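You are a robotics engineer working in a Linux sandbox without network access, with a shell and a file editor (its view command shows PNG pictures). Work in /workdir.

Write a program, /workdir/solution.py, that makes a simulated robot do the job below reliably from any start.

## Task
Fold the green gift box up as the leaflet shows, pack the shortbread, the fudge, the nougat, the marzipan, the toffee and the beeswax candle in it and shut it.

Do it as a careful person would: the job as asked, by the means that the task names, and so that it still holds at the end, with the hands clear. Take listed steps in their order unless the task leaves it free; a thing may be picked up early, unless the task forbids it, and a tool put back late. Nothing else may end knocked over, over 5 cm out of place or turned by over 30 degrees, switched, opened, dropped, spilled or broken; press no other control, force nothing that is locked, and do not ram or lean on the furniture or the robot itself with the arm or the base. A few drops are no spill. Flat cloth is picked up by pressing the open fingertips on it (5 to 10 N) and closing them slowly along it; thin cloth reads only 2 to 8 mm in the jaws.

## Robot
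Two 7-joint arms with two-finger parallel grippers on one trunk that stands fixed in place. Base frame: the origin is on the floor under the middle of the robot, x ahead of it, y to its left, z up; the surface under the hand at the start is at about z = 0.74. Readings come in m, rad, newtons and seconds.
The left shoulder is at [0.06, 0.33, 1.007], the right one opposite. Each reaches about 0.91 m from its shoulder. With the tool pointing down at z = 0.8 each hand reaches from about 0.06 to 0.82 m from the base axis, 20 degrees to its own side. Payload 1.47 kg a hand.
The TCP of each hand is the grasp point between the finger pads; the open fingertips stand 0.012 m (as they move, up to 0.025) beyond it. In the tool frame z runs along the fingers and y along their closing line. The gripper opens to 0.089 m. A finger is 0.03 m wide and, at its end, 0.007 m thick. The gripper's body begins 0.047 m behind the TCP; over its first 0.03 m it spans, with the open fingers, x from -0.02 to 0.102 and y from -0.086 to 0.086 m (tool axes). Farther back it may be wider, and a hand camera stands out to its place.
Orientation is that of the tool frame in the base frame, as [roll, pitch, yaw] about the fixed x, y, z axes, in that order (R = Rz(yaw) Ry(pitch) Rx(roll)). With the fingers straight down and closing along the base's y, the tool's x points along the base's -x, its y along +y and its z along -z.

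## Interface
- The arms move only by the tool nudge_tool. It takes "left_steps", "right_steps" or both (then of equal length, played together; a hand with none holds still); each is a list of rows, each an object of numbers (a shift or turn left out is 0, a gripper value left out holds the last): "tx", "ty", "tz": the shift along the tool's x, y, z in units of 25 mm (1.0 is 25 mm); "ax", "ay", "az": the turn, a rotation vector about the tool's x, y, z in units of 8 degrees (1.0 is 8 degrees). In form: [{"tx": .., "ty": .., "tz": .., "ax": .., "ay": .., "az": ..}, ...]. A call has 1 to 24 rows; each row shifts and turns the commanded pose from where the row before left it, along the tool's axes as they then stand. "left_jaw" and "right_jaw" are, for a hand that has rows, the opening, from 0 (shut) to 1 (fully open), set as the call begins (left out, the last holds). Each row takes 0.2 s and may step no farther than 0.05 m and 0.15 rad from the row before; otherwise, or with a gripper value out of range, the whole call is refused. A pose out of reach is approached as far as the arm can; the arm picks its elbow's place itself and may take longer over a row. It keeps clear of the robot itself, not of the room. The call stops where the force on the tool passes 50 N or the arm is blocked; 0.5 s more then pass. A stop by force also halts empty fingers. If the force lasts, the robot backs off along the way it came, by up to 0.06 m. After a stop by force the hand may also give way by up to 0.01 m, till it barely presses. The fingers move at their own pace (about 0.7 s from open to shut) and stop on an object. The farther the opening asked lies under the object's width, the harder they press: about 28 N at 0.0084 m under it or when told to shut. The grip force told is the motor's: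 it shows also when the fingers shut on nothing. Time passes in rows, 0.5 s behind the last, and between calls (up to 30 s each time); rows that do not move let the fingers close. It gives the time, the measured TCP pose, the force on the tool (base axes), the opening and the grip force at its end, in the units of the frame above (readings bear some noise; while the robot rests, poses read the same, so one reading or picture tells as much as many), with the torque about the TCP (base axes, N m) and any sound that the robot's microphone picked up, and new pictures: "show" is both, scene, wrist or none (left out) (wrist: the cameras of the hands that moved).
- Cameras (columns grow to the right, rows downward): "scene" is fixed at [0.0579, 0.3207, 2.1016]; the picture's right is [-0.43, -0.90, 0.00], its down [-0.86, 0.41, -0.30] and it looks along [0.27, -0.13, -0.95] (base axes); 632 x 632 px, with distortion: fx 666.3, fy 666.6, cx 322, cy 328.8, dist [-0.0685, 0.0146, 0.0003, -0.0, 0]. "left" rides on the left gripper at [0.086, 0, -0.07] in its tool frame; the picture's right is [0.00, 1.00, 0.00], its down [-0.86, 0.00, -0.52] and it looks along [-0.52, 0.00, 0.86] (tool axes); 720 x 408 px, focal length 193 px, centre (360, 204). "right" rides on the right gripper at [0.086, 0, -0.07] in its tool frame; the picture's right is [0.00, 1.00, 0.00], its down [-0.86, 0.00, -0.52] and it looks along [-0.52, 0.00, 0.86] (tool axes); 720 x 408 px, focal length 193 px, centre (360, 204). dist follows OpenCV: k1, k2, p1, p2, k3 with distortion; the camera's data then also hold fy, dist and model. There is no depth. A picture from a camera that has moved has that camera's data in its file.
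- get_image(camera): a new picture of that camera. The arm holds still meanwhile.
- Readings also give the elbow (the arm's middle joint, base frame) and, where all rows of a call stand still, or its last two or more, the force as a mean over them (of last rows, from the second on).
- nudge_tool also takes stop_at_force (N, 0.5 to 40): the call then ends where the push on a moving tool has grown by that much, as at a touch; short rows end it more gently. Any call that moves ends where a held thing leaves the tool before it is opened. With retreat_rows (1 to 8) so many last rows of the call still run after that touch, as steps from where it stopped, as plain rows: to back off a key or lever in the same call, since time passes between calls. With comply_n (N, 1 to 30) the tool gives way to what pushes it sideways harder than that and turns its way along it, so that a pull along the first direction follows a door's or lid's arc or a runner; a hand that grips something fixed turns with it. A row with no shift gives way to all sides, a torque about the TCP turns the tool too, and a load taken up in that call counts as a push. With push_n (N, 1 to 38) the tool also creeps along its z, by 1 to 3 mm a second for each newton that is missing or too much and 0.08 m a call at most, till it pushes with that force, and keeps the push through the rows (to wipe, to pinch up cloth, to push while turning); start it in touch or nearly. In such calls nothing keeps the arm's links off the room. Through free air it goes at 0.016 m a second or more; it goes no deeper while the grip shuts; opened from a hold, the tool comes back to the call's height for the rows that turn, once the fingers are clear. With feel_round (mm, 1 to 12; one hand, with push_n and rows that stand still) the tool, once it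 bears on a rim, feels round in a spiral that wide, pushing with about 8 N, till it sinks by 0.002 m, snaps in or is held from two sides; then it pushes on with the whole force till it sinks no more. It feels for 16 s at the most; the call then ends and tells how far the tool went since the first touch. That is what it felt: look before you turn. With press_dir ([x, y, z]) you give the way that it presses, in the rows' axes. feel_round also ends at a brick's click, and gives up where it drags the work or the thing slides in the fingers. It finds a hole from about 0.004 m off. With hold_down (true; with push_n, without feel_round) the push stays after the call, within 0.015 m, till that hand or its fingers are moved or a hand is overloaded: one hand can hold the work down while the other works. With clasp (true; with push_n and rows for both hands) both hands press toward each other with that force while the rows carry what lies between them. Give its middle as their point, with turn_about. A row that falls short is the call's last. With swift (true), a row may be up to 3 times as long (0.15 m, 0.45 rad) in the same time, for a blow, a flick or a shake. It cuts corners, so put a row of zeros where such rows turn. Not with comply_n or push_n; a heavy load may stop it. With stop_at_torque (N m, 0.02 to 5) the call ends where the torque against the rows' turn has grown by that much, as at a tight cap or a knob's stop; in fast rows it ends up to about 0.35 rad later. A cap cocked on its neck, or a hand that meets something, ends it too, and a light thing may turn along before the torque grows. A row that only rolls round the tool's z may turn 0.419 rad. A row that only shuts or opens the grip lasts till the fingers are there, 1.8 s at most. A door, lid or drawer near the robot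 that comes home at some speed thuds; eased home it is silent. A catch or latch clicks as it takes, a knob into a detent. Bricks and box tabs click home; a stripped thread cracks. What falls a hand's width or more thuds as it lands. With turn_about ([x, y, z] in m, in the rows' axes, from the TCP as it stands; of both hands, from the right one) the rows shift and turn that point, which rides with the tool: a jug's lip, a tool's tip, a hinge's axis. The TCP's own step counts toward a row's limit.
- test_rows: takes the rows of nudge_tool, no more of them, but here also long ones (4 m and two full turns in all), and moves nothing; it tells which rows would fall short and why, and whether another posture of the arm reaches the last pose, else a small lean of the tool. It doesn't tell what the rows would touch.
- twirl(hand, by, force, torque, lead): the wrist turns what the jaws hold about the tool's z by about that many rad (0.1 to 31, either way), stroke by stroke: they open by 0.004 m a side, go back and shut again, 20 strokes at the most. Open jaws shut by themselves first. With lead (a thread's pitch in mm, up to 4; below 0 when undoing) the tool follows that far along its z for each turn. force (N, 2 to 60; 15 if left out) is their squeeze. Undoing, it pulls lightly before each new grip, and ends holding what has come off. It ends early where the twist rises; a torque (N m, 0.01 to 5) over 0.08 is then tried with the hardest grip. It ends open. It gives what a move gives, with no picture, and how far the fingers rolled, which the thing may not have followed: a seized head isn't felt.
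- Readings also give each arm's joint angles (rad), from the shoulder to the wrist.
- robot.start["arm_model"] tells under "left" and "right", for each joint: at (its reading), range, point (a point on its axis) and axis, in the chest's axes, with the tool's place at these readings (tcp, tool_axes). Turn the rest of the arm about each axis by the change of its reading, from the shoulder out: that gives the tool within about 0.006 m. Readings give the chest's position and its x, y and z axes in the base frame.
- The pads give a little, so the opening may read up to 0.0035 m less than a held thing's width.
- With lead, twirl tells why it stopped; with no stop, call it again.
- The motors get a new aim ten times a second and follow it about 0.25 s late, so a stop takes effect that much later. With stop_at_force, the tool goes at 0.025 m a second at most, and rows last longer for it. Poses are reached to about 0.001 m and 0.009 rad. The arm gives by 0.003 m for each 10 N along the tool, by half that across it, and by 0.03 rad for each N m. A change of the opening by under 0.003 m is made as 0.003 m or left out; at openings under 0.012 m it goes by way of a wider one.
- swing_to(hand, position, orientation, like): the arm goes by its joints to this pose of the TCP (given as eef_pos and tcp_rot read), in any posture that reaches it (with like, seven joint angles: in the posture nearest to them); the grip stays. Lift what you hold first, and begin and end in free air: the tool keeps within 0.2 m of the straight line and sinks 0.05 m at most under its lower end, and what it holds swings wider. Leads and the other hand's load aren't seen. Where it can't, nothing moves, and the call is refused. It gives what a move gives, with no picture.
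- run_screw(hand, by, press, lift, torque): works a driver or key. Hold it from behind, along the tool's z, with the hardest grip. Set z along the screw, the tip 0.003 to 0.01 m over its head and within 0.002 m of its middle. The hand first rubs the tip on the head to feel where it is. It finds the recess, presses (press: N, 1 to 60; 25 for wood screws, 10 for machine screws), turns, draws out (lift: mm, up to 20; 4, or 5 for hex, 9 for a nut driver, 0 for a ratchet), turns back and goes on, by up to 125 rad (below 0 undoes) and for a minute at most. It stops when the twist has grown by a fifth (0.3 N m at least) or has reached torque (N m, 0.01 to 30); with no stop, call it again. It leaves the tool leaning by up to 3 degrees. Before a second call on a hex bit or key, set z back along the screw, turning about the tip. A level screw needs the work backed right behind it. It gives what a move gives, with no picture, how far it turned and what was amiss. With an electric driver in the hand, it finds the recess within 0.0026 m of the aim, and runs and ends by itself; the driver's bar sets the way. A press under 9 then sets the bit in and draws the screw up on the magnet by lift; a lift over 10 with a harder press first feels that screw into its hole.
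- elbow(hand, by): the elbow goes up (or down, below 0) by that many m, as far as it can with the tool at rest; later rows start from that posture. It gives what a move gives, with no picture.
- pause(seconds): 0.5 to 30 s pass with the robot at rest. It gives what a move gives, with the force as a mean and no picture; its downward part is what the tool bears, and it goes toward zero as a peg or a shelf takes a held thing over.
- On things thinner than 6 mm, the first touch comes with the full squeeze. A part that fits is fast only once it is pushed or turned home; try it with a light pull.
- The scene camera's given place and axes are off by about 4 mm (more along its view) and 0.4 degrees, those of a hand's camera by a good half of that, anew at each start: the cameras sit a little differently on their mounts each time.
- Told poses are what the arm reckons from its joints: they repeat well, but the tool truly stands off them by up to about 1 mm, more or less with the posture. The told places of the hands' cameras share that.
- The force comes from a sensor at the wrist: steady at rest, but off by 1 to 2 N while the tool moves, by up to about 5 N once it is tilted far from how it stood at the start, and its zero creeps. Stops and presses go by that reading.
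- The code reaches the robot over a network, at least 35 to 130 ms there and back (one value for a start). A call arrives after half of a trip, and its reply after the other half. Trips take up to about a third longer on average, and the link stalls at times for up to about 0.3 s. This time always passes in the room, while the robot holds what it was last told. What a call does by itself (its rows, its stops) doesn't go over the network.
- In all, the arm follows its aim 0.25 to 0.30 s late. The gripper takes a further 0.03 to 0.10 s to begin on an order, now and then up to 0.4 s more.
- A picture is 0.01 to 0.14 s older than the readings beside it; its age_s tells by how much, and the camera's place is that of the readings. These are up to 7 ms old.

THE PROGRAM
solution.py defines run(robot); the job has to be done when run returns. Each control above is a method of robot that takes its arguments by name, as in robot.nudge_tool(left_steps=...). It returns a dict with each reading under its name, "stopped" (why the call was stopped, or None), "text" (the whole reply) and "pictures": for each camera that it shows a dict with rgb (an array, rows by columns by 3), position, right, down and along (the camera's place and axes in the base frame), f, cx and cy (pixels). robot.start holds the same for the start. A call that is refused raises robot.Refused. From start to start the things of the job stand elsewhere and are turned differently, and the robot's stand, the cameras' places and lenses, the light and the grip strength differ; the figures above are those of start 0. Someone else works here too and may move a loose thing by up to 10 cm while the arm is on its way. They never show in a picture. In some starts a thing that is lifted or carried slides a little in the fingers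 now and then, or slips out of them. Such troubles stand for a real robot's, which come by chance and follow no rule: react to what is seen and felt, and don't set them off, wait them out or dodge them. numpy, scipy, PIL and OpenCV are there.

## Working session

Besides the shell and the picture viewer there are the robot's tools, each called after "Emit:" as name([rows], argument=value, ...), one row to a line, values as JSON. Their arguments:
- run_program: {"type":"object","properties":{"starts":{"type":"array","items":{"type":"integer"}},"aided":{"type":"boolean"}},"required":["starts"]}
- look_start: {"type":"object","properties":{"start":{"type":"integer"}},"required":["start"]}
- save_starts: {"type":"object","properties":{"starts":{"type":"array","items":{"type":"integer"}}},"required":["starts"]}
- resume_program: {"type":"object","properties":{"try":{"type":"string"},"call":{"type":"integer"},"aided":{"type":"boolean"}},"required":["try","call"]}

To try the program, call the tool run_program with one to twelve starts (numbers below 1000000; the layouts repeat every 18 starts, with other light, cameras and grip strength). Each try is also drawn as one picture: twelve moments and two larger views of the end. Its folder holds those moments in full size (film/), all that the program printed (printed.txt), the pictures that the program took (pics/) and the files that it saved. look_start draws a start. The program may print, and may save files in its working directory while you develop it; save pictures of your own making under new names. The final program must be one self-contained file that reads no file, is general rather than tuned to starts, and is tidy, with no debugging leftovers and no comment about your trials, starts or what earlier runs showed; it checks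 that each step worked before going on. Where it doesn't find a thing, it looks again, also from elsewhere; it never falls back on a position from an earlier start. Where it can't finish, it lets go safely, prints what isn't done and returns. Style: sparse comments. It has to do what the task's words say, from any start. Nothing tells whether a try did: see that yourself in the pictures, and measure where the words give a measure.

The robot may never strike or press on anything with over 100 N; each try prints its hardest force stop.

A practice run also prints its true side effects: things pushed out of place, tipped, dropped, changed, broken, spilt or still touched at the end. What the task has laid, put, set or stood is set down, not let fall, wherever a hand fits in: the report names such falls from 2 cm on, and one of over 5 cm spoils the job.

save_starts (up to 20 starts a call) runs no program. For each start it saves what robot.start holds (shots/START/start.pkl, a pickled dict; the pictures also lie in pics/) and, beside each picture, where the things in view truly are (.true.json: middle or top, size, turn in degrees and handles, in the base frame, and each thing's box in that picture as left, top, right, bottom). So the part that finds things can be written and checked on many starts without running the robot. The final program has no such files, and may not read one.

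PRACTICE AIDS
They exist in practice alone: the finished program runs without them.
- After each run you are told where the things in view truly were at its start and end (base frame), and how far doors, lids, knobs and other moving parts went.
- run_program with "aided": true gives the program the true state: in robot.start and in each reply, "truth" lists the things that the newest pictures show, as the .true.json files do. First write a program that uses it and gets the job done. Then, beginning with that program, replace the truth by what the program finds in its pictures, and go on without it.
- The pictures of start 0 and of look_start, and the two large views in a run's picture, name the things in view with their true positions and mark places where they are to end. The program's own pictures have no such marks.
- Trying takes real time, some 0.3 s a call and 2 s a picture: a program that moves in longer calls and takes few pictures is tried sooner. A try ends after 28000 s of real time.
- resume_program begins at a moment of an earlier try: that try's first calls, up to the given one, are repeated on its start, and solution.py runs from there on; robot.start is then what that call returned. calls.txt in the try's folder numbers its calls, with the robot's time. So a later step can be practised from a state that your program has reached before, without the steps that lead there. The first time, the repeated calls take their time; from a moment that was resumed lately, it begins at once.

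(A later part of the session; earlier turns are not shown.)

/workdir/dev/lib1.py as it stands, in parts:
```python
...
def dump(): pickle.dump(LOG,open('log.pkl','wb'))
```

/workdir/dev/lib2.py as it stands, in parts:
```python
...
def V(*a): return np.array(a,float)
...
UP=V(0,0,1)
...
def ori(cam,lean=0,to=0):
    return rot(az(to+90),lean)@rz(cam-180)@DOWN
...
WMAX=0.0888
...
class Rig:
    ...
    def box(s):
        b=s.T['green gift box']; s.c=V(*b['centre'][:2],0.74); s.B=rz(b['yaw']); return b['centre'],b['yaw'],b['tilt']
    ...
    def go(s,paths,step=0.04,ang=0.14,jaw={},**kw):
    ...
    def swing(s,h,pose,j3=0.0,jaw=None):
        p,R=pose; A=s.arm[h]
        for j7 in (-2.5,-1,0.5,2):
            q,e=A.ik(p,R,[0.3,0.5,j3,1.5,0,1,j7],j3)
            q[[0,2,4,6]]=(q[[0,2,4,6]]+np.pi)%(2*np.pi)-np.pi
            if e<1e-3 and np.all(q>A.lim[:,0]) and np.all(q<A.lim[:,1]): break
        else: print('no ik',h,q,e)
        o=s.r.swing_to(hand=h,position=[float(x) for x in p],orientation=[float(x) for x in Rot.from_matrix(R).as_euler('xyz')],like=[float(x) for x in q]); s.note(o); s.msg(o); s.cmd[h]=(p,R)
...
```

View /workdir/runs/016_start3/film.png

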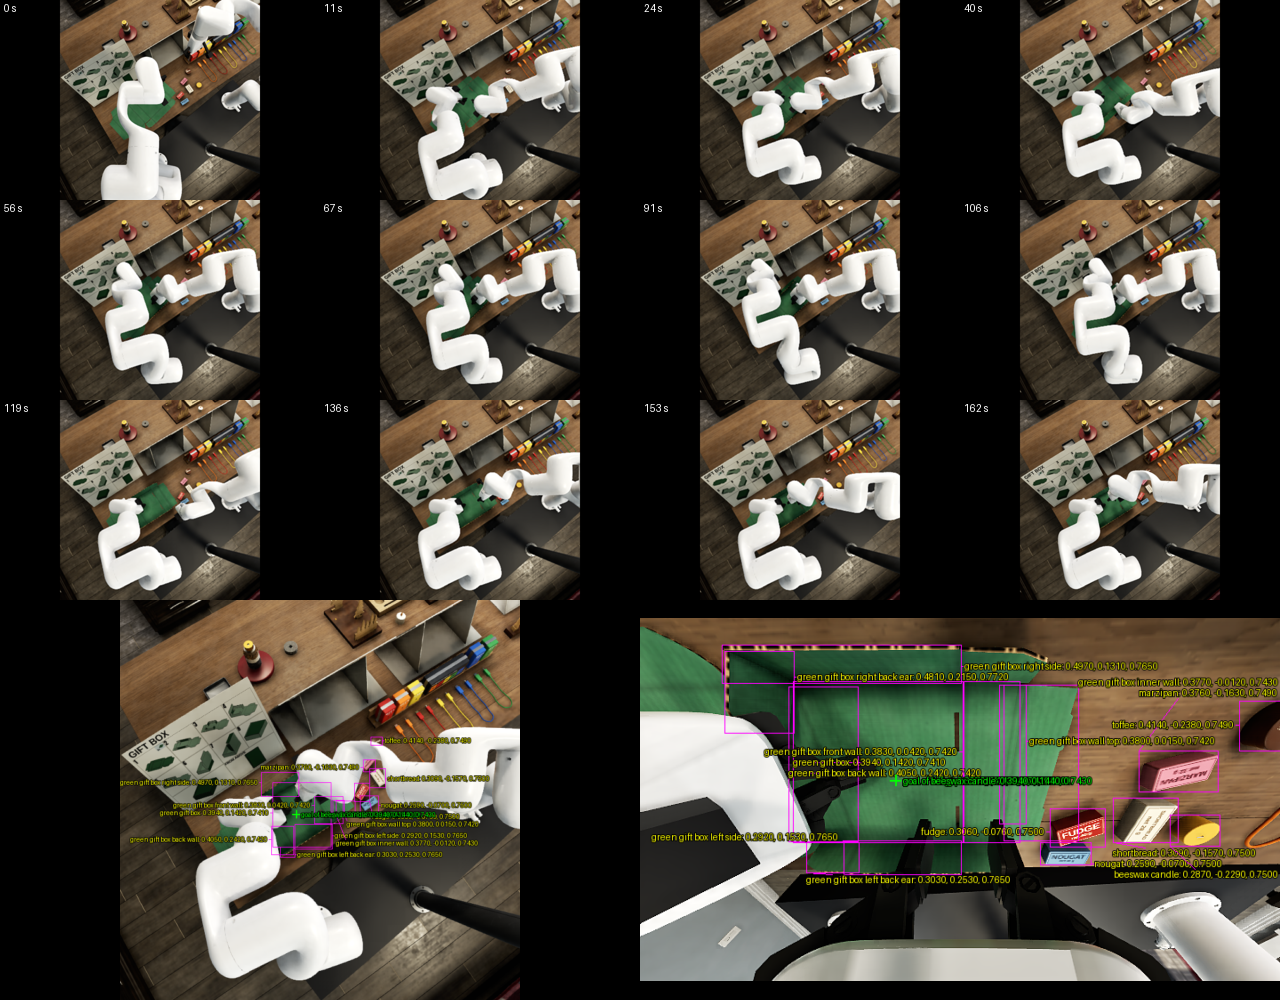

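```bash
cd /workdir && for k in 8 17; do echo == $k; grep -v 'stops so far' runs/016_start$k/log.txt | cut -c1-150 | sed -n 1,34p; done; ls runs/016_start3/film; head -c 600 runs/016_start3/calls.txt
```

```text
== 8
hold t=15.2 l p=[44.8  9.8  8.1] e=[ 7.6 -3.5 21.7] F=[-5.9  2.  39.4] 
in t=17.8 r p=[-145.2   -5.2   -0.5] e=[-1.6 -0.1 -0.2] F=[-2.5 -0.2 -0.7] 
in t=19.4 r p=[-143.3   -5.6   -0.7] e=[-7.4 -0.9 -2.6] F=[-11.7  -0.8  -0.2] 
a22 t=21.0 r p=[-139.4   -6.6   14.8] e=[-7.9 -1.  -3.2] F=[-12.6  -0.7  -1. ] ls=19
a48 t=22.6 r p=[-126.2   -6.6   34.5] e=[-5.9  0.2  0.9] F=[-11.4  -1.9   6.3] ls=48
a75 t=24.1 r p=[-105.5   -6.4   46.1] e=[-2.   1.7  4.2] F=[-5.9 -0.9  9.2] ls=78
up t=26.1 r p=[-116.    -6.5   57.6] e=[-0.6 -0.1 -0.4] F=[0.1 0.3 0.2] ls=38
over t=31.5 r p=[-81.4  -5.5  17.6] e=[-3.6 -0.5  2.8] F=[-9.8 -2.2  7.1] ls=137 lfe=-4 lbe=-4
 held t=36.0 r p=[-80.6  -5.2  17.2] e=[-2.9 -0.2  2.4] F=[-8.3 -1.6  5.4] ls=139 lfe=-10 lbe=-10
rel t=37.9 r p=[-119.1   -5.2   25.7] e=[-0.2 -0.2 -0.4] F=[ 0.4  0.3 -0.5] ls=80 lfe=-1 lbe=-1
([0.426, 0.052, 0.742], 3.0, 0)
hold t=42.7 r p=[-34.1 -10.    8.8] e=[ 6.9  4.6 21.9] F=[-3.8 -2.3 40.7] ls=80 lfe=-1 lbe=-1
in t=45.4 l p=[143.9   4.9   0.2] e=[ 0.4 -0.1  0.6] F=[ 2.5 -0.   0.2] ls=80 lfe=-1
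in t=47.0 l p=[142.5   4.8   5. ] e=[ 7.7 -0.1  3.5] F=[11.3 -1.6 -0.6] rs=6 ls=80 lfe=-1
a22 t=48.6 l p=[137.7   4.7  21. ] e=[ 7.4 -0.6  3.9] F=[10.7 -2.1  0.3] rs=26 ls=80 lfe=-1
a48 t=50.2 l p=[121.8   5.   39.3] e=[ 6.8 -2.3  6.3] F=[ 8.1 -2.8  4.8] rs=56 ls=80 lfe=-1
a75 t=51.8 l p=[103.3   5.2  46.2] e=[ 5.5 -2.4  7.3] F=[ 4.6 -1.7  8.1] rs=82 ls=80 lfe=-1
up t=53.4 l p=[113.9   5.7  58.1] e=[ 0.5  0.5 -0.2] F=[ 0.1  0.1 -0.3] ls=80 rs=40 lfe=-1
over t=58.8 l p=[81.2  4.7 20. ] e=[ 3.5 -0.2  5.2] F=[5.1 1.5 7. ] rs=135 ls=80 rbe=-1 lfe=-1 rfe=-1
 held t=63.4 l p=[80.8  4.7 19.5] e=[ 3.1 -0.2  4.7] F=[4.8 1.5 6.6] rs=136 ls=80 rbe=-4 lfe=-1 rfe=-4
rel t=65.0 l p=[119.5   5.2  26.6] e=[0.6 0.3 0.5] F=[ 0.5  0.1 -0.3] rs=78 ls=80 rbe=-1 lfe=-1 rfe=-1
([0.426, 0.052, 0.741], 4.0, 0)
  stopped: stopped in row 6 (right hand): the force on the tool passed its limit at 50 N (the readings are from after the
ear t=68.8 l p=[ 89.6 113.6  21. ] e=[0.3 0.5 0.1] F=[0.2 0.7 0.1] rbe=32 ls=80 lfe=-1 rs=89
rel t=71.0 l p=[ 70.8 104.7  74.7] e=[ 0.2 -0.5 -0.3] F=[ 0.   0.3 -0.5] ls=80 rbe=55 lfe=-1 rs=77 lbe=-1
ear t=76.9 l p=[ 62.7 -52.1  20.3] e=[ 0.3 -0.1  0.3] F=[-0.3 -0.6  0.3] rfe=142 rs=76 ls=80 lfe=-1
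rel t=78.7 l p=[  70.8 -106.1   75.8] e=[ 0.2 -0.8  0.8] F=[-0.2  0.   0.1] ls=80 rfe=71 lfe=-1 rs=76
([0.425, 0.053, 0.742], 4.0, 0)
hold t=83.7 l p=[20.1 24.2  8.7] e=[ 7.2 -4.  21.1] F=[-5.5  2.2 40. ] rbe=55 rs=76 ls=80 lfe=-1 rfe=71 lbe=-1
   | right hand out of reach, approached as far as the arm can: row 3 (row 3: the arm would meet the other arm; short by 0.004 m and 0.0 rad)
ear t=87.9 r p=[-91.7 116.1  44.6] e=[-29.7  63.6  24.5] F=[-0.4  0.9  2.1] lbe=8 rbe=55 rs=76 ls=98 rfe=71
   | right hand out of reach, approached as far as the arm can: row 1 (row 1: the arm would meet the other arm; short by 0.02 m and 0.0 rad)
rel t=88.7 r p=[-91.7 115.9  44.5] e=[-21.4  10.1 -30.6] F=[-0.2  1.1  2.1] lbe=7 rbe=55 rs=76 ls=98 rfe=71
  stopped: stopped in row 9 (right hand): the force on the tool passed its limit at 72 N (the readings are from after the
== 17
hold t=14.8 l p=[44.9 10.   8.1] e=[ 7.  -0.4 18.8] F=[-7.  -1.4 41.7] 
in t=17.6 r p=[-143.9   -4.9    0.5] e=[-0.3  0.   0.9] F=[-0.6 -0.1  2.2] 
in t=19.2 r p=[-142.1   -4.8    0.4] e=[-9.8  0.9 -1.5] F=[-11.8  -1.3   0.9] 
a22 t=20.8 r p=[-138.9   -5.4   13.2] e=[-10.4   1.6  -2.2] F=[-12.1   0.5  -0.8] ls=16
a48 t=22.5 r p=[-124.5   -5.1   35.7] e=[-7.8  2.9  2.5] F=[-10.   -0.2   5.4] ls=48
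a75 t=24.1 r p=[-103.5   -5.3   46. ] e=[-3.2  3.2  5.8] F=[-5.2 -0.4  8.6] ls=79
up t=25.7 r p=[-112.4   -4.8   58.4] e=[1.1 0.4 0.4] F=[-0.  -0.2  0.2] ls=38
over t=31.0 r p=[-78.9  -4.2  20.1] e=[0.2 0.7 3.1] F=[-5.  -1.9  3.6] ls=134
 held t=35.5 r p=[-78.7  -4.   19.9] e=[0.4 0.9 2.9] F=[-4.6 -1.3  3.4] ls=135 lfe=-2 lbe=-2
 held t=40.1 r p=[-78.5  -4.   19.9] e=[0.6 0.9 2.9] F=[-4.3 -1.1  3.3] ls=135 lfe=-2 lbe=-2
rel t=42.5 r p=[-117.3   -4.1   26.2] e=[ 1.4  0.8 -0. ] F=[-0.1  0.  -0.2] ls=80 lfe=-1 lbe=-1
([0.402, 0.229, 0.742], 2.0, 0)
hold t=49.4 r p=[-32.6  -8.7   8.6] e=[ 9.2  9.2 29. ] F=[-1.4 -0.1 35. ] ls=80 lfe=-1 lbe=-1
in t=52.0 l p=[144.2   5.6   0.4] e=[0.5 0.7 0.6] F=[2.7 0.5 0.2] ls=80 lfe=-1
in t=53.7 l p=[142.6   5.5   6. ] e=[ 8.5 -0.2  3.9] F=[12.4 -0.3 -0.5] rs=7 ls=80 lfe=-1
a22 t=55.3 l p=[138.2   5.8  21.5] e=[ 7.1 -0.5  3.7] F=[10.2 -0.7  0.4] rs=26 ls=80 lfe=-1
a48 t=56.9 l p=[121.8   5.7  40. ] e=[ 6.7 -0.6  5.4] F=[ 7.7 -0.3  4.7] rs=56 ls=80 lfe=-1
a75 t=58.5 l p=[103.    6.   46.6] e=[ 5.5 -1.2  6.1] F=[ 4.4 -0.9  7.8] rs=83 ls=80 lfe=-1
up t=61.0 l p=[114.5   5.9  58. ] e=[ 1.4 -0.1 -0.6] F=[-0.3  0.2 -0.3] ls=80 rs=41 lfe=-1
over t=66.2 l p=[81.7  3.9 20.1] e=[ 2.6 -1.   3.1] F=[2.3 0.6 5.5] rs=134 ls=80 rbe=-1 lfe=-1 rfe=-1
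 held t=70.8 l p=[81.6  3.9 20. ] e=[ 2.5 -1.   3. ] F=[2.1 0.8 5.5] rs=135 ls=80 rbe=-1 lfe=-1 rfe=-1
 held t=75.3 l p=[81.6  3.9 20. ] e=[ 2.5 -1.   3. ] F=[1.9 0.5 5.4] rs=135 ls=80 rbe=-1 lfe=-1 rfe=-1
rel t=77.0 l p=[119.9   3.9  26.9] e=[ 1.2 -1.   0.7] F=[-0.6  0.2 -0.6] rs=80 ls=80 rbe=-1 lfe=-1 rfe=-1
([0.402, 0.23, 0.741], 2.0, 0)
  stopped: stopped in row 12 (right hand): the force on the tool passed its limit at 58 N (the readings are from after th
ear t=81.8 l p=[ 75.9 102.9  29. ] e=[ 0.5 -0.4  0.3] F=[ 0.9 -0.6  0.1] rbe=18 ls=80 fw=1 rs=99 bw=-1 lfe=-1
rel t=83.8 l p=[ 70.2 104.5  74.1] e=[-0.1 -0.7 -1. ] F=[-0.  -0.1 -0.5] rbe=9 rs=80 ls=79 rfe=-1
ear t=89.8 l p=[ 61.2 -52.7  19.4] e=[-1.  -0.7 -0.7] F=[ 0.   0.6 -0.3] rs=80 ls=79 rbe=9
rel t=91.6 l p=[  70.  -106.2   75.1] e=[-0.4 -0.9  0. ] F=[-0.3  0.2 -0.5] rs=80 ls=79 rbe=9
([0.343, 0.206, 0.742], 2.0, 0)
hold t=97.3 l p=[19.2 23.6  9. ] e=[ 5.6 -1.6 17.8] F=[-6.1 -0.3 44.7] rs=80 rbe=9 ls=79 lfe=-1 lbe=-1
   | right hand out of reach, approached as far as the arm can: row 4 (row 4: the arm would meet the other arm; short by 0.011 m and 0.017 rad)
   | right hand out of reach, approached as far as the arm can: row 1 (row 1: the arm would meet the other arm; short by 0.011 m and 0.0 rad)
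ear t=99.5 r p=[-101.2   63.4  105.9] e=[-37.8  11.   86. ] F=[ 0.3 -0.   0.6] rs=80 rbe=9 lbe=-1 ls=79
00_0s.png
01_11s.png
02_24s.png
03_40s.png
04_56s.png
05_67s.png
06_91s.png
07_106s.png
08_119s.png
09_136s.png
10_153s.png
11_162s.png
1 5.2 s swing_to
2 11.4 s swing_to
3 12.7 s nudge_tool
4 14.5 s nudge_tool
5 15.7 s nudge_tool
6 17.1 s nudge_tool
7 18.8 s nudge_tool
8 20.4 s nudge_tool
9 22.0 s nudge_tool
10 23.6 s nudge_tool
11 25.3 s nudge_tool
12 27.3 s nudge_tool
13 30.5 s nudge_tool
14 35.1 s pause
15 39.7 s pause
16 44.3 s pause
17 48.9 s pause
18 50.5 s nudge_tool
19 52.7 s nudge_tool
20 53.7 s nudge_tool
21 55.8 s nudge_tool
22 57.8 s nudge_tool
23 59.3 s nudge_tool
24 60.9 s nudge_tool
25 62.5 s nudge_tool
26 64.1 s nudge_tool
27 65.8 s nudge_tool
28 67.4 s nudge_tool
29 69.4 s nudge_tool
30 72.6 s nudge_tool
31 7
```

```bash
cd /workdir && cat > dev/e12.py <<'EOF'
def look(p,target,roll_up=UP):
    # tool pose whose camera at p looks at target
    a=(target-p)/np.linalg.norm(target-p); r=np.cross(a,roll_up); r/=np.linalg.norm(r); d=np.cross(a,r)
    C=np.array([[0,1,0],[-0.857,0,-0.515],[-0.515,0,0.857]]).T
    R=Rot.from_matrix(np.array([r,d,a]).T@C.T).as_matrix()
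    return p-R@V(0.086,0,-0.07),R
def run(robot):
    g=Rig(robot); g.box(); out=[]
    def snap(c):
        o=robot.get_image(camera=c); out.append((o['pictures'][c],{k:v for k,v in g.last.items() if k not in('pictures','text','truth')},c))
    g.swing('right',(V(0.45,-0.12,0.92),ori(270)))
    snap('scene')
    g.swing('left',(V(0.45,0.22,1.08),ori(90,45,90)))
    for k,cam in enumerate((315,360,405,450)):
        snap('left')
        g.go({'right':[(V(0.45,-0.12,0.92),ori(cam))]},jaw={'right':0 if k in(1,2) else WMAX})
    snap('left'); snap('scene')
    g.go({'left':[(V(0.45,0.13,0.95),ori(90,55,90))]}); snap('left')
    g.go({'right':[(V(0.45,-0.12,0.92),ori(360))]}); snap('left')
    g.go({'right':[(V(0.45,-0.12,0.92),ori(360))]*4},jaw={'right':0}); snap('left')
    g.go({'right':[(V(0.45,-0.12,0.92),ori(270))]}); snap('left'); snap('scene')
    pickle.dump(out,open('views.pkl','wb'))
EOF
cat dev/lib2.py dev/e12.py > solution.py
```

```text
(no output)
```

Emit:
run_program(starts=[16], aided=true)

```text
start 16: the program ran to its end; ended at 30 s after 22 calls; force stops 0; side effects: none; picture: runs/017_start16/film.png
truly, at the start (base frame, m): green gift box middle [0.551, 0.208, 0.741], turned 0.0 degrees; shortbread middle [0.464, -0.029, 0.75], turned 80.0 degrees; green gift box inside top [0.551, 0.21, 0.743], turned 0.0 degrees; fudge middle [0.589, -0.153, 0.75], turned 135.0 degrees; nougat middle [0.405, -0.154, 0.75], turned 107.0 degrees; marzipan middle [0.493, -0.173, 0.749], turned 4.0 degrees; toffee middle [0.613, -0.02, 0.749], turned -144.0 degrees; beeswax candle middle [0.538, 0.0, 0.75], turned -54.0 degrees; green gift box right side middle [0.672, 0.209, 0.741], turned to 0.0 degrees (shut 90.0, open 0.0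); green gift box back wall middle [0.551, 0.309, 0.741], turned to 0.0 degrees (shut 90.0, open 0.0); green gift box front wall middle [0.552, 0.107, 0.741], turned to -0.0 degrees (shut 90.0, open 0.0); orange flat plug middle [0.513, -0.281, 0.745], turned -96.0 degrees; green gift box right back ear middle [0.671, 0.309, 0.741], turned to 0.0 degrees (shut 90.0, open 0.0); orange round plug middle [0.509, -0.327, 0.746], turned -96.0 degrees; orange charging lead middle [0.413, -0.294, 0.742]; green gift box wall top middle [0.552, 0.08, 0.741], turned to -0.0 degrees (shut 90.0, open 0.0)
truly, at the end (base frame, m): green gift box middle [0.551, 0.208, 0.741], turned 0.0 degrees; shortbread middle [0.464, -0.029, 0.75], turned 80.0 degrees; green gift box inside top [0.551, 0.21, 0.743], turned 0.0 degrees; fudge middle [0.589, -0.153, 0.75], turned 135.0 degrees; nougat middle [0.405, -0.154, 0.75], turned 107.0 degrees; marzipan middle [0.493, -0.173, 0.749], turned 4.0 degrees; toffee middle [0.613, -0.02, 0.749], turned -144.0 degrees; beeswax candle middle [0.538, 0.0, 0.75], turned -54.0 degrees; green gift box left front ear middle [0.432, 0.105, 0.741], turned to -0.0 degrees (shut 90.0, open 0.0); green gift box left side middle [0.431, 0.207, 0.741], turned to -0.0 degrees (shut 90.0, open 0.0); green gift box front wall middle [0.552, 0.107, 0.741], turned to -0.0 degrees (shut 90.0, open 0.0); green gift box wall top middle [0.552, 0.08, 0.741], turned to -0.0 degrees (shut 90.0, open 0.0); green gift box inner wall middle [0.552, 0.053, 0.741], turned to 0.0 degrees (shut 90.0, open 0.0); orange flat plug middle [0.513, -0.281, 0.745], turned -96.0 degrees; orange charging lead middle [0.413, -0.294, 0.742]; green gift box left back ear middle [0.43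, 0.308, 0.741], turned to 0.0 degrees (shut 90.0, open 0.0)
truly, parts that move: green gift box right side turns from 90 (shut) to 0 (open) degrees: 0 at the start, 0 to 0 on the way, 0 at the end; green gift box back wall turns from 90 (shut) to 0 (open) degrees: 0 at the start, 0 to 0 on the way, 0 at the end; green gift box front wall turns from 90 (shut) to 0 (open) degrees: -0 at the start, -0 to -0 on the way, -0 at the end; green gift box right back ear turns from 90 (shut) to 0 (open) degrees: 0 at the start, 0 to 0 on the way, 0 at the end; green gift box wall top turns from 90 (shut) to 0 (open) degrees: -0 at the start, -0 to -0 on the way, -0 at the end; green gift box inner wall turns from 90 (shut) to 0 (open) degrees: 0 at the start, 0 to 0 on the way, 0 at the end; green gift box left front ear turns from 90 (shut) to 0 (open) degrees: -0 at the start, -0 to -0 on the way, -0 at the end; green gift box left side turns from 90 (shut) to 0 (open) degrees: -0 at the start, -0 to -0 on the way, -0 at the end
```

```bash
cd /workdir && ls && ls dev runs && cat dev/lib2.py
```

```text
dev
pics
runs
shots
solution.py
start0
dev:
e1.py
e10.py
e11.py
e12.py
e2.py
e3.py
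e4.py
e5.py
e6.py
e7.py
e8.py
e9.py
fitc.py
kin.py
lib0.py
lib1.py
lib2.py
mont.py
t1.py
t2.py
vis.py

runs:
002_start16
003_start14
004_start16
005_start16
006_start16
007_start16
008_start17
009_start17
010_start17
011_start17
012_start17
013_start17
014_start10
014_start17
014_start4
015_start10
015_start17
015_start3
015_start7
016_start17
016_start3
016_start8
017_start16
import numpy as np, cv2, time, pickle
from scipy.spatial.transform import Rotation as Rot
np.set_printoptions(precision=4,suppress=True,linewidth=200)
D=np.radians
_f=open('log.txt','w')
def print(*a): _f.write(' '.join(str(x) for x in a)+'\n'); _f.flush()
def V(*a): return np.array(a,float)
def rot(axis,a): return Rot.from_rotvec(np.asarray(axis,float)/np.linalg.norm(axis)*D(a)).as_matrix()
def rx(a): return rot((1,0,0),a)
def ry(a): return rot((0,1,0),a)
def rz(a): return rot((0,0,1),a)
def az(a): return V(np.cos(D(a)),np.sin(D(a)),0)
UP=V(0,0,1)
DOWN=np.diag([-1.,1,-1])
def ori(cam,lean=0,to=0):
    return rot(az(to+90),lean)@rz(cam-180)@DOWN
def tip_ext(w): return 0.0591+0.055*np.cos(np.arcsin((w/2-0.009)/0.055))+0.061-0.150
TIP=V(0,0,tip_ext(0))
WMAX=0.0888
GIVE=V(0.62,0.84,1.3,1.25,1.5,2.3,0.8)*1e-3
class Arm:
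    def __init__(s,start,h):
        m=start['arm_model'][h]; s.h=h
        C=np.array(start['chest axes']).T; o=np.array(start['chest position'])
        s.q0=np.array(m['at']); s.lim=np.array(m['range'])
        s.pt=np.array(m['point'])@C.T+o; s.ax=np.array(m['axis'])@C.T; s.ax/=np.linalg.norm(s.ax,axis=1)[:,None]
        s.p0=C@np.array(m['tcp'])+o; s.R0=Rot.from_matrix(C@np.array(m['tool_axes']).T).as_matrix()
    def fk(s,q):
        R=np.eye(3); t=np.zeros(3); P=[];A=[]
        Ri=Rot.from_rotvec(s.ax*(q-s.q0)[:,None]).as_matrix()
        for i in range(7):
            P.append(R@s.pt[i]+t); A.append(R@s.ax[i])
            t=t+R@(s.pt[i]-Ri[i]@s.pt[i]); R=R@Ri[i]
        return R@s.p0+t,R@s.R0,np.array(P),np.array(A)
    def ik(s,p,R,q,lock3=None,n=60):
        q=np.array(q,float)
        for _ in range(n):
            a,Ra,P,A=s.fk(q)
            e=np.r_[p-a,0.3*Rot.from_matrix(R@Ra.T).as_rotvec()]
            J=np.vstack([np.cross(A,a-P).T,0.3*A.T])
            if lock3 is not None: J=np.vstack([J,0.3*np.eye(7)[2]]); e=np.r_[e,0.3*(lock3-q[2])]
            if np.linalg.norm(e)<1e-5: break
            d=J.T@np.linalg.solve(J@J.T+1e-4*np.eye(len(e)),e); q+=d*min(1,0.4/np.abs(d).max())
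        return q,np.linalg.norm(e)
    def give(s,q,F,T):
        p,R,P,A=s.fk(np.array(q)); J=np.vstack([np.cross(A,p-P).T,A.T]); z=R[:,2]
        d=J@(GIVE*(J.T@np.r_[F,T]))
        return d[:3]+0.00017*F+0.00011*z*(z@F),d[3:]+0.029*T
class Rig:
    def __init__(s,robot):
        s.r=robot; s.last=robot.start; s.T={}; s.note(robot.start)
        s.cmd={h:s.pose(h) for h in('left','right')}
        s.arm={h:Arm(robot.start if 'arm_model' in robot.start else START,h) for h in s.cmd}
        s.w={h:s.last[h+'_gripper_width'] for h in s.cmd}
        s.zero={h:np.zeros(6) for h in s.cmd}
    def note(s,o):
        s.last=o
        for t in o.get('truth',[]) or []: s.T[t['name']]=t
    def box(s):
        b=s.T['green gift box']; s.c=V(*b['centre'][:2],0.74); s.B=rz(b['yaw']); return b['centre'],b['yaw'],b['tilt']
    def pose(s,h): return np.array(s.last[h+'_eef_pos']),Rot.from_euler('xyz',s.last[h+'_tcp_rot']).as_matrix()
    def wrench(s,h): return np.r_[s.last[h+'_ft_force'],s.last[h+'_torque']]-s.zero[h]
    def tare(s,h): s.zero[h]=s.zero[h]+s.wrench(h)
    def F(s,h): return s.B.T@s.wrench(h)[:3]
    def angles(s):
        return ' '.join(f"{''.join(w[0] for w in t['name'][15:].split())}={t['now']:.0f}" for t in s.last.get('truth',[]) if t['name'].startswith('green gift box ') and 'now' in t and abs(t['now'])>0.5)
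    def P(s,p,R,loc=TIP):
        R=s.B@R; return s.c+s.B@np.asarray(p,float)-R@np.asarray(loc,float),R
    def loaded(s,h,pose,F,loc=TIP):
        p,R=pose; F=s.B@F; q,_=s.arm[h].ik(p,R,s.last[h+'_joint angles'])
        d,r=s.arm[h].give(q,F,np.cross(R@loc,F)); return p-d,Rot.from_rotvec(-r).as_matrix()@R
    def at(s,h,loc=TIP):
        p,R=s.pose(h); return s.B.T@(p+R@np.asarray(loc,float)-s.c)
    def go(s,paths,step=0.04,ang=0.14,jaw={},**kw):
        seq={h:[s.cmd[h]] for h in paths}
        n=max(len(p) for p in paths.values())
        for i in range(n):
            m=1
            for h,P in paths.items():
                a=seq[h][-1]; b=P[min(i,len(P)-1)]
                m=max(m,int(np.ceil(np.linalg.norm(b[0]-a[0])/step-1e-6)),int(np.ceil(Rot.from_matrix(a[1].T@b[1]).magnitude()/ang-1e-6)))
            for h,P in paths.items():
                a=seq[h][-1]; b=P[min(i,len(P)-1)]; rv=Rot.from_matrix(a[1].T@b[1]).as_rotvec()
                for k in range(1,m+1): seq[h].append((a[0]+(b[0]-a[0])*k/m,a[1]@Rot.from_rotvec(rv*k/m).as_matrix()))
        N=len(next(iter(seq.values())))-1
        show=kw.pop('show',None)
        for i0 in range(0,N,24):
            args=dict(kw)
            for h,S in seq.items():
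                rows=[]
                for i in range(i0,min(N,i0+24)):
                    a,b=S[i],S[i+1]; t=a[1].T@(b[0]-a[0])/0.025; r=Rot.from_matrix(a[1].T@b[1]).as_rotvec()/D(8)
                    rows.append(dict(zip(('tx','ty','tz','ax','ay','az'),map(float,np.r_[t,r]))))
                args[h+'_steps']=rows
                if h in jaw: args[h+'_jaw']=float(np.clip(jaw[h]/WMAX,0,1)); s.w[h]=jaw[h]
            if show and i0+24>=N: args['show']=show
            o=s.r.nudge_tool(**args); s.note(o); s.msg(o)
            for h,S in seq.items(): s.cmd[h]=S[min(N,i0+24)]
            if o['stopped'] or 'push_n' in kw:
                for h in seq: s.sync(h)
                if o['stopped']: print('  stopped:',o['stopped'][:110]); break
        return o
    def sync(s,h):
        p,R=s.pose(h); w=s.wrench(h); d,r=s.arm[h].give(s.last[h+'_joint angles'],w[:3],w[3:])
        s.cmd[h]=(p-d,Rot.from_rotvec(-r).as_matrix()@R)
    def rep(s,h,tag='',loc=TIP):
        print(f"{tag} t={s.last['clock']} {h[0]} p={np.round(s.at(h,loc)*1000,1)} e={np.round(s.B.T@(s.pose(h)[0]-s.cmd[h][0])*1000,1)} F={np.round(s.F(h),1)}",s.angles())
    def shot(s,c='scene'):
        o=s.r.get_image(camera=c); s.note(dict(s.last,truth=o.get('truth',[]),pictures=o['pictures'])); return o['pictures'][c]
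    def wait(s,t): o=s.r.pause(seconds=t); s.note(o); s.msg(o)
    def msg(s,o):
        for l in o['text'].split('\n'):
            if not l.startswith(('clock','left_','right_','chest','stopped in','left joints','right joints')) and l.strip(): print('   |',l[:200])
    def swing(s,h,pose,j3=0.0,jaw=None):
        p,R=pose; A=s.arm[h]
        for j7 in (-2.5,-1,0.5,2):
            q,e=A.ik(p,R,[0.3,0.5,j3,1.5,0,1,j7],j3)
            q[[0,2,4,6]]=(q[[0,2,4,6]]+np.pi)%(2*np.pi)-np.pi
            if e<1e-3 and np.all(q>A.lim[:,0]) and np.all(q<A.lim[:,1]): break
        else: print('no ik',h,q,e)
        o=s.r.swing_to(hand=h,position=[float(x) for x in p],orientation=[float(x) for x in Rot.from_matrix(R).as_euler('xyz')],like=[float(x) for x in q]); s.note(o); s.msg(o); s.cmd[h]=(p,R)
    def shift(s,h,d): return (s.cmd[h][0]+s.B@np.asarray(d,float),s.cmd[h][1])
START=None
def hold(g,h,p,R,N=28):
    g.go({h:[g.P(p+V(0,0,0.006),R)]},jaw={h:0}); g.tare(h)
    g.go({h:[g.P(p,R),g.loaded(h,g.P(p,R),V(0,0,N))]},step=0.005); g.rep(h,'hold')
def unhold(g,h):
    p,R=g.pose(h); return [(p,R),(p+V(0,0,0.07),R)]
def edge(g,h,hinge,out,L,cam,stops,N=12,w=0.055,tilt=5):
    o=az(out); R=ori(cam,tilt,out); loc=V(0,np.sign(R[:,1]@o)*w/2,tip_ext(w))
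    p=hinge+o*(L+0.004)
    g.go({h:[g.P(p+V(0,0,0.06),R,loc),g.P(p+V(0,0,0.005),R,loc)]},jaw={h:w}); g.tare(h)
    p[2]=-0.0004
    g.go({h:[g.P(p,R,loc),g.P(p-0.006*o,R,loc)]},step=0.003); g.rep(h,'in',loc)
    rad=lambda a:o*np.cos(D(a))+UP*np.sin(D(a))
    dirn=lambda a:[float(x) for x in R.T@-rad(a)]
    g.go({h:[g.shift(h,(0,0,0.0004*k)) for k in range(1,6)]},push_n=N+1,press_dir=dirn(0)); g.rep(h,'in',loc)
    hinge=g.at(h,loc)-o*L
    for a1 in stops:
        q=g.at(h,loc)-hinge; a0=np.degrees(np.arctan2(q[2],o@q))
        pts=[g.loaded(h,g.P(hinge+L*rad(a),R,loc),N*rad(a),loc)[0] for a in np.linspace(a0,a1,6)]
        g.go({h:[(g.cmd[h][0]+x-pts[0],g.cmd[h][1]) for x in pts[1:]]},push_n=N,press_dir=dirn((a0+a1)/2),show='wrist' if a1==stops[-1] or L>0.05 else None); g.rep(h,f'a{a1}',loc)
    p=g.at(h,loc)
    g.go({h:[g.P(p,R,loc),g.P(p+V(0,0,0.012)+0.01*o,R,loc)]},step=0.006,show='wrist'); g.rep(h,'up',loc)
def over(g,h,hinge,out,cam,amax,wait,a0=40,L=0.049,r=0.03):
    o=az(out); rad=lambda a:o*np.cos(D(a))+UP*np.sin(D(a))
    def pose(a):
        R=ori(cam,np.interp(a,(a0,120),(3,25)),out); loc=V(0,-np.sign(R[:,1]@o)*0.007,TIP[2])
        return g.P(hinge+V(0,0,0.0015)+r*rad(a)+0.0015*rad(a-90),R,loc)
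    R=ori(cam,3,out); p=hinge+o*(L+0.012)
    g.go({h:[g.P(p+V(0,0,0.06),R),g.P(p+V(0,0,0.018),R)]},jaw={h:0},step=0.02); g.tare(h)
    A=[a for a in (60,80,100,120,132) if a<amax]+[amax]
    g.go({h:[pose(a) for a in A]},step=0.008,show='wrist'); g.rep(h,'over')
    for k in range(wait//4): g.wait(4); g.rep(h,' held')
    g.go({h:[pose(a) for a in (120,100,80,62)]},step=0.01,show='wrist'); g.rep(h,'rel')
def ear(g,h,su,sv,R,amax=145):
    hinge=V(su*0.0965,sv*0.0733,0.02); e0=V(0,sv,0); n0=V(-su,0,0)
    def pose(a,r=0.037):
        e=e0*np.cos(D(a))+n0*np.sin(D(a)); n=n0*np.cos(D(a))-e0*np.sin(D(a))
        off=0.0015+0.015*abs(R[:,0]@n)+0.007*abs(R[:,1]@n)
        return g.P(hinge+r*e-off*n,R)
    s=pose(-25)
    g.go({h:[(g.cmd[h][0]*V(1,1,0)+V(0,0,s[0][2]+0.055),g.cmd[h][1]),(s[0]+V(0,0,0.055),s[1]),s]},jaw={h:0}); g.tare(h)
    g.go({h:[pose(a) for a in np.linspace(0,amax,8)]},step=0.012,show='wrist'); g.rep(h,'ear')
    g.go({h:[pose(a) for a in (120,95,70)]+[(pose(65)[0]+V(0,0,0.055),s[1])]},step=0.02,show='wrist'); g.rep(h,'rel')
```

```bash
cd /workdir && cat dev/e11.py && cat dev/e12.py && cat dev/vis.py && cat dev/mont.py
```

```text
H=0.0965
def run(robot):
    g=Rig(robot); c=g.box()[0]; L,R='left','right'
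    amax,wait={0.421:(140,16),0.426:(150,4),0.4:(145,8)}[round(c[0],3)]
    Hl=ori(90,25,80); Hr=ori(270,25,260)
    g.swing(L,g.P(V(0.045,0.01,0.09),Hl))
    g.swing(R,g.P(V(-0.125,-0.005,0.07),ori(270)))
    hold(g,L,V(0.045,0.01,0.003),Hl)
    edge(g,R,V(-H,-0.005,0),180,0.049,270,(22,48,75))
    over(g,R,V(-H,-0.005,0),180,270,amax,wait)
    g.go({L:unhold(g,L)+[g.P(V(0.12,0.01,0.07),ori(90))],R:[g.shift(R,(0,0,0.03)),g.shift(R,(0,0,0.06)),g.P(V(-0.035,-0.01,0.075),Hr)]},show='wrist'); print(g.box())
    hold(g,R,V(-0.035,-0.01,0.003),Hr)
    edge(g,L,V(H,0.005,0),0,0.049,90,(22,48,75))
    over(g,L,V(H,0.005,0),0,90,amax,wait); print(g.box())
    ear(g,L,1,1,ori(90,10,0)); ear(g,L,1,-1,ori(90,10,0))
    Hl=ori(90,28,80)
    g.go({R:unhold(g,R)+[g.P(V(-0.12,-0.05,0.075),ori(270))],L:[g.cmd[L],g.cmd[L],g.P(V(0.02,0.025,0.075),Hl)]},show='wrist'); print(g.box())
    hold(g,L,V(0.02,0.025,0.003),Hl)
    ear(g,R,-1,1,ori(270,10,180)); ear(g,R,-1,-1,ori(270,10,180)); print(g.box())
    g.go({R:[g.P(V(-0.03,-0.15,0.08),ori(360,5,270))]})
    edge(g,R,V(0,-0.0768,0),270,0.101,0,(12,30,55,80),N=8); print(g.box())
    w=0.035; Rv=ori(0); loc=V(0,np.sign(Rv[1,1])*(w/2+0.007),tip_ext(w))
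    P=lambda v,z:g.P(V(0,v,z),Rv,loc)
    g.go({R:[P(-0.18,0.11),P(-0.18,0.045)]},jaw={R:w},show='wrist'); g.rep(R,'behind',loc)
    g.go({R:[P(-0.0783-0.085*np.cos(D(a)),0.085*np.sin(D(a))) for a in (40,55,70,90)]},step=0.012,show='wrist'); g.rep(R,'90',loc)
    for a in (20,45,70,90):
        g.go({R:[P(-0.0768+0.0365*np.sin(D(a))-0.0015*np.cos(D(a)),0.0495+0.0365*np.cos(D(a))+0.0015*np.sin(D(a)))]},step=0.006,show='wrist'); g.rep(R,f'roll {a}',loc)
    for z in (0.044,0.036,0.026,0.014):
        g.go({R:[P(-0.0403,z)]},step=0.004,show='wrist'); g.rep(R,f'down',loc)
    for w in (0.024,0.015,0.011,0.008):
        g.go({R:[g.P(V(0,-0.080+max(w,0.012)/2,0.012),Rv,V(0,0,tip_ext(w)))]*3},jaw={R:w},show='wrist'); g.rep(R,f"w {w} {g.last['right_gripper_width']} {g.last['right_finger_force']}")
    g.go({R:[g.cmd[R]]*3},jaw={R:0.04},show='wrist'); g.rep(R,'open')
    g.go({R:[g.shift(R,(0,0,0.08))]},show='both'); g.rep(R,'up'); print(g.box())
def look(p,target,roll_up=UP):
    # tool pose whose camera at p looks at target
    a=(target-p)/np.linalg.norm(target-p); r=np.cross(a,roll_up); r/=np.linalg.norm(r); d=np.cross(a,r)
    C=np.array([[0,1,0],[-0.857,0,-0.515],[-0.515,0,0.857]]).T
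    R=Rot.from_matrix(np.array([r,d,a]).T@C.T).as_matrix()
    return p-R@V(0.086,0,-0.07),R
def run(robot):
    g=Rig(robot); g.box(); out=[]
    def snap(c):
        o=robot.get_image(camera=c); out.append((o['pictures'][c],{k:v for k,v in g.last.items() if k not in('pictures','text','truth')},c))
    g.swing('right',(V(0.45,-0.12,0.92),ori(270)))
    snap('scene')
    g.swing('left',(V(0.45,0.22,1.08),ori(90,45,90)))
    for k,cam in enumerate((315,360,405,450)):
        snap('left')
        g.go({'right':[(V(0.45,-0.12,0.92),ori(cam))]},jaw={'right':0 if k in(1,2) else WMAX})
    snap('left'); snap('scene')
    g.go({'left':[(V(0.45,0.13,0.95),ori(90,55,90))]}); snap('left')
    g.go({'right':[(V(0.45,-0.12,0.92),ori(360))]}); snap('left')
    g.go({'right':[(V(0.45,-0.12,0.92),ori(360))]*4},jaw={'right':0}); snap('left')
    g.go({'right':[(V(0.45,-0.12,0.92),ori(270))]}); snap('left'); snap('scene')
    pickle.dump(out,open('views.pkl','wb'))
import numpy as np, cv2, pickle, json
def project(cam,P):
    d=np.asarray(P,float)-np.asarray(cam['position'])
    x=d@np.asarray(cam['right']); y=d@np.asarray(cam['down']); z=d@np.asarray(cam['along'])
    x=x/z;y=y/z
    if cam.get('dist') is not None:
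        k1,k2,p1,p2,k3=cam['dist']; r2=x*x+y*y; s=1+k1*r2+k2*r2**2+k3*r2**3
        x,y=x*s+2*p1*x*y+p2*(r2+2*x*x), y*s+p1*(r2+2*y*y)+2*p2*x*y
    return np.stack([cam['cx']+cam['f']*x,cam['cy']+cam.get('fy',cam['f'])*y],-1)
def ortho(cam,c,yaw,xr,yr,res,z):
    xs=np.arange(xr[0],xr[1],res); ys=np.arange(yr[0],yr[1],res)
    Y,X=np.meshgrid(ys[::-1],xs[::-1])
    P=np.stack([c[0]+X*np.cos(yaw)-Y*np.sin(yaw),c[1]+X*np.sin(yaw)+Y*np.cos(yaw),np.full_like(X,z)],-1)
    uv=project(cam,P).astype(np.float32)
    return cv2.remap(cam['rgb'],uv[...,0],uv[...,1],cv2.INTER_CUBIC)
def truth(i):
    T={}
    for c in ['scene','left','right']:
        for t in json.load(open(f'/workdir/shots/{i}/pics/000_{c}.true.json'))['things']: T[t['name']]=t
    return T
def start(i): return pickle.load(open(f'/workdir/shots/{i}/start.pkl','rb'))
import sys,glob
from PIL import Image, ImageDraw
def mont(files,out,cols=2,scale=1.0,crop=None):
    ims=[Image.open(f).convert('RGB') for f in files]
    if crop: ims=[i.crop(crop) for i in ims]
    ims=[i.resize((int(i.width*scale),int(i.height*scale)),Image.LANCZOS) for i in ims]
    w=max(i.width for i in ims); h=max(i.height for i in ims)
    W=Image.new('RGB',(w*cols,h*((len(ims)+cols-1)//cols)))
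    for k,(i,f) in enumerate(zip(ims,files)):
        ImageDraw.Draw(i).text((3,3),f.split('/')[-1],fill=(255,255,0)); W.paste(i,((k%cols)*w,(k//cols)*h))
    W.save(out)
if __name__=='__main__':
    import argparse; a=argparse.ArgumentParser(); a.add_argument('f',nargs='+'); a.add_argument('-c',type=int,default=2); a.add_argument('-s',type=float,default=1); a.add_argument('-k',default=None); a.add_argument('-o',default='/workdir/pics/m.png'); a=a.parse_args()
    mont(a.f,a.o,a.c,a.s,tuple(map(int,a.k.split(','))) if a.k else None)
```

```bash
cd /workdir && ls runs/017_start16 runs/017_start16/pics && cat runs/017_start16/log.txt; python dev/mont.py runs/017_start16/pics/*left.png -c 2
```

```text
runs/017_start16:
calls.txt
film
film.png
log.txt
pics
printed.txt
solution.py
views.pkl

runs/017_start16/pics:
000_left.json
000_left.png
000_right.json
000_right.png
000_scene.json
000_scene.png
003_scene.json
003_scene.png
005_left.json
005_left.png
008_left.json
008_left.png
010_left.json
010_left.png
013_left.json
013_left.png
015_left.json
015_left.png
016_scene.json
016_scene.png
018_left.json
018_left.png
020_left.json
020_left.png
023_left.json
023_left.png
025_left.json
025_left.png
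026_scene.json
026_scene.png
```

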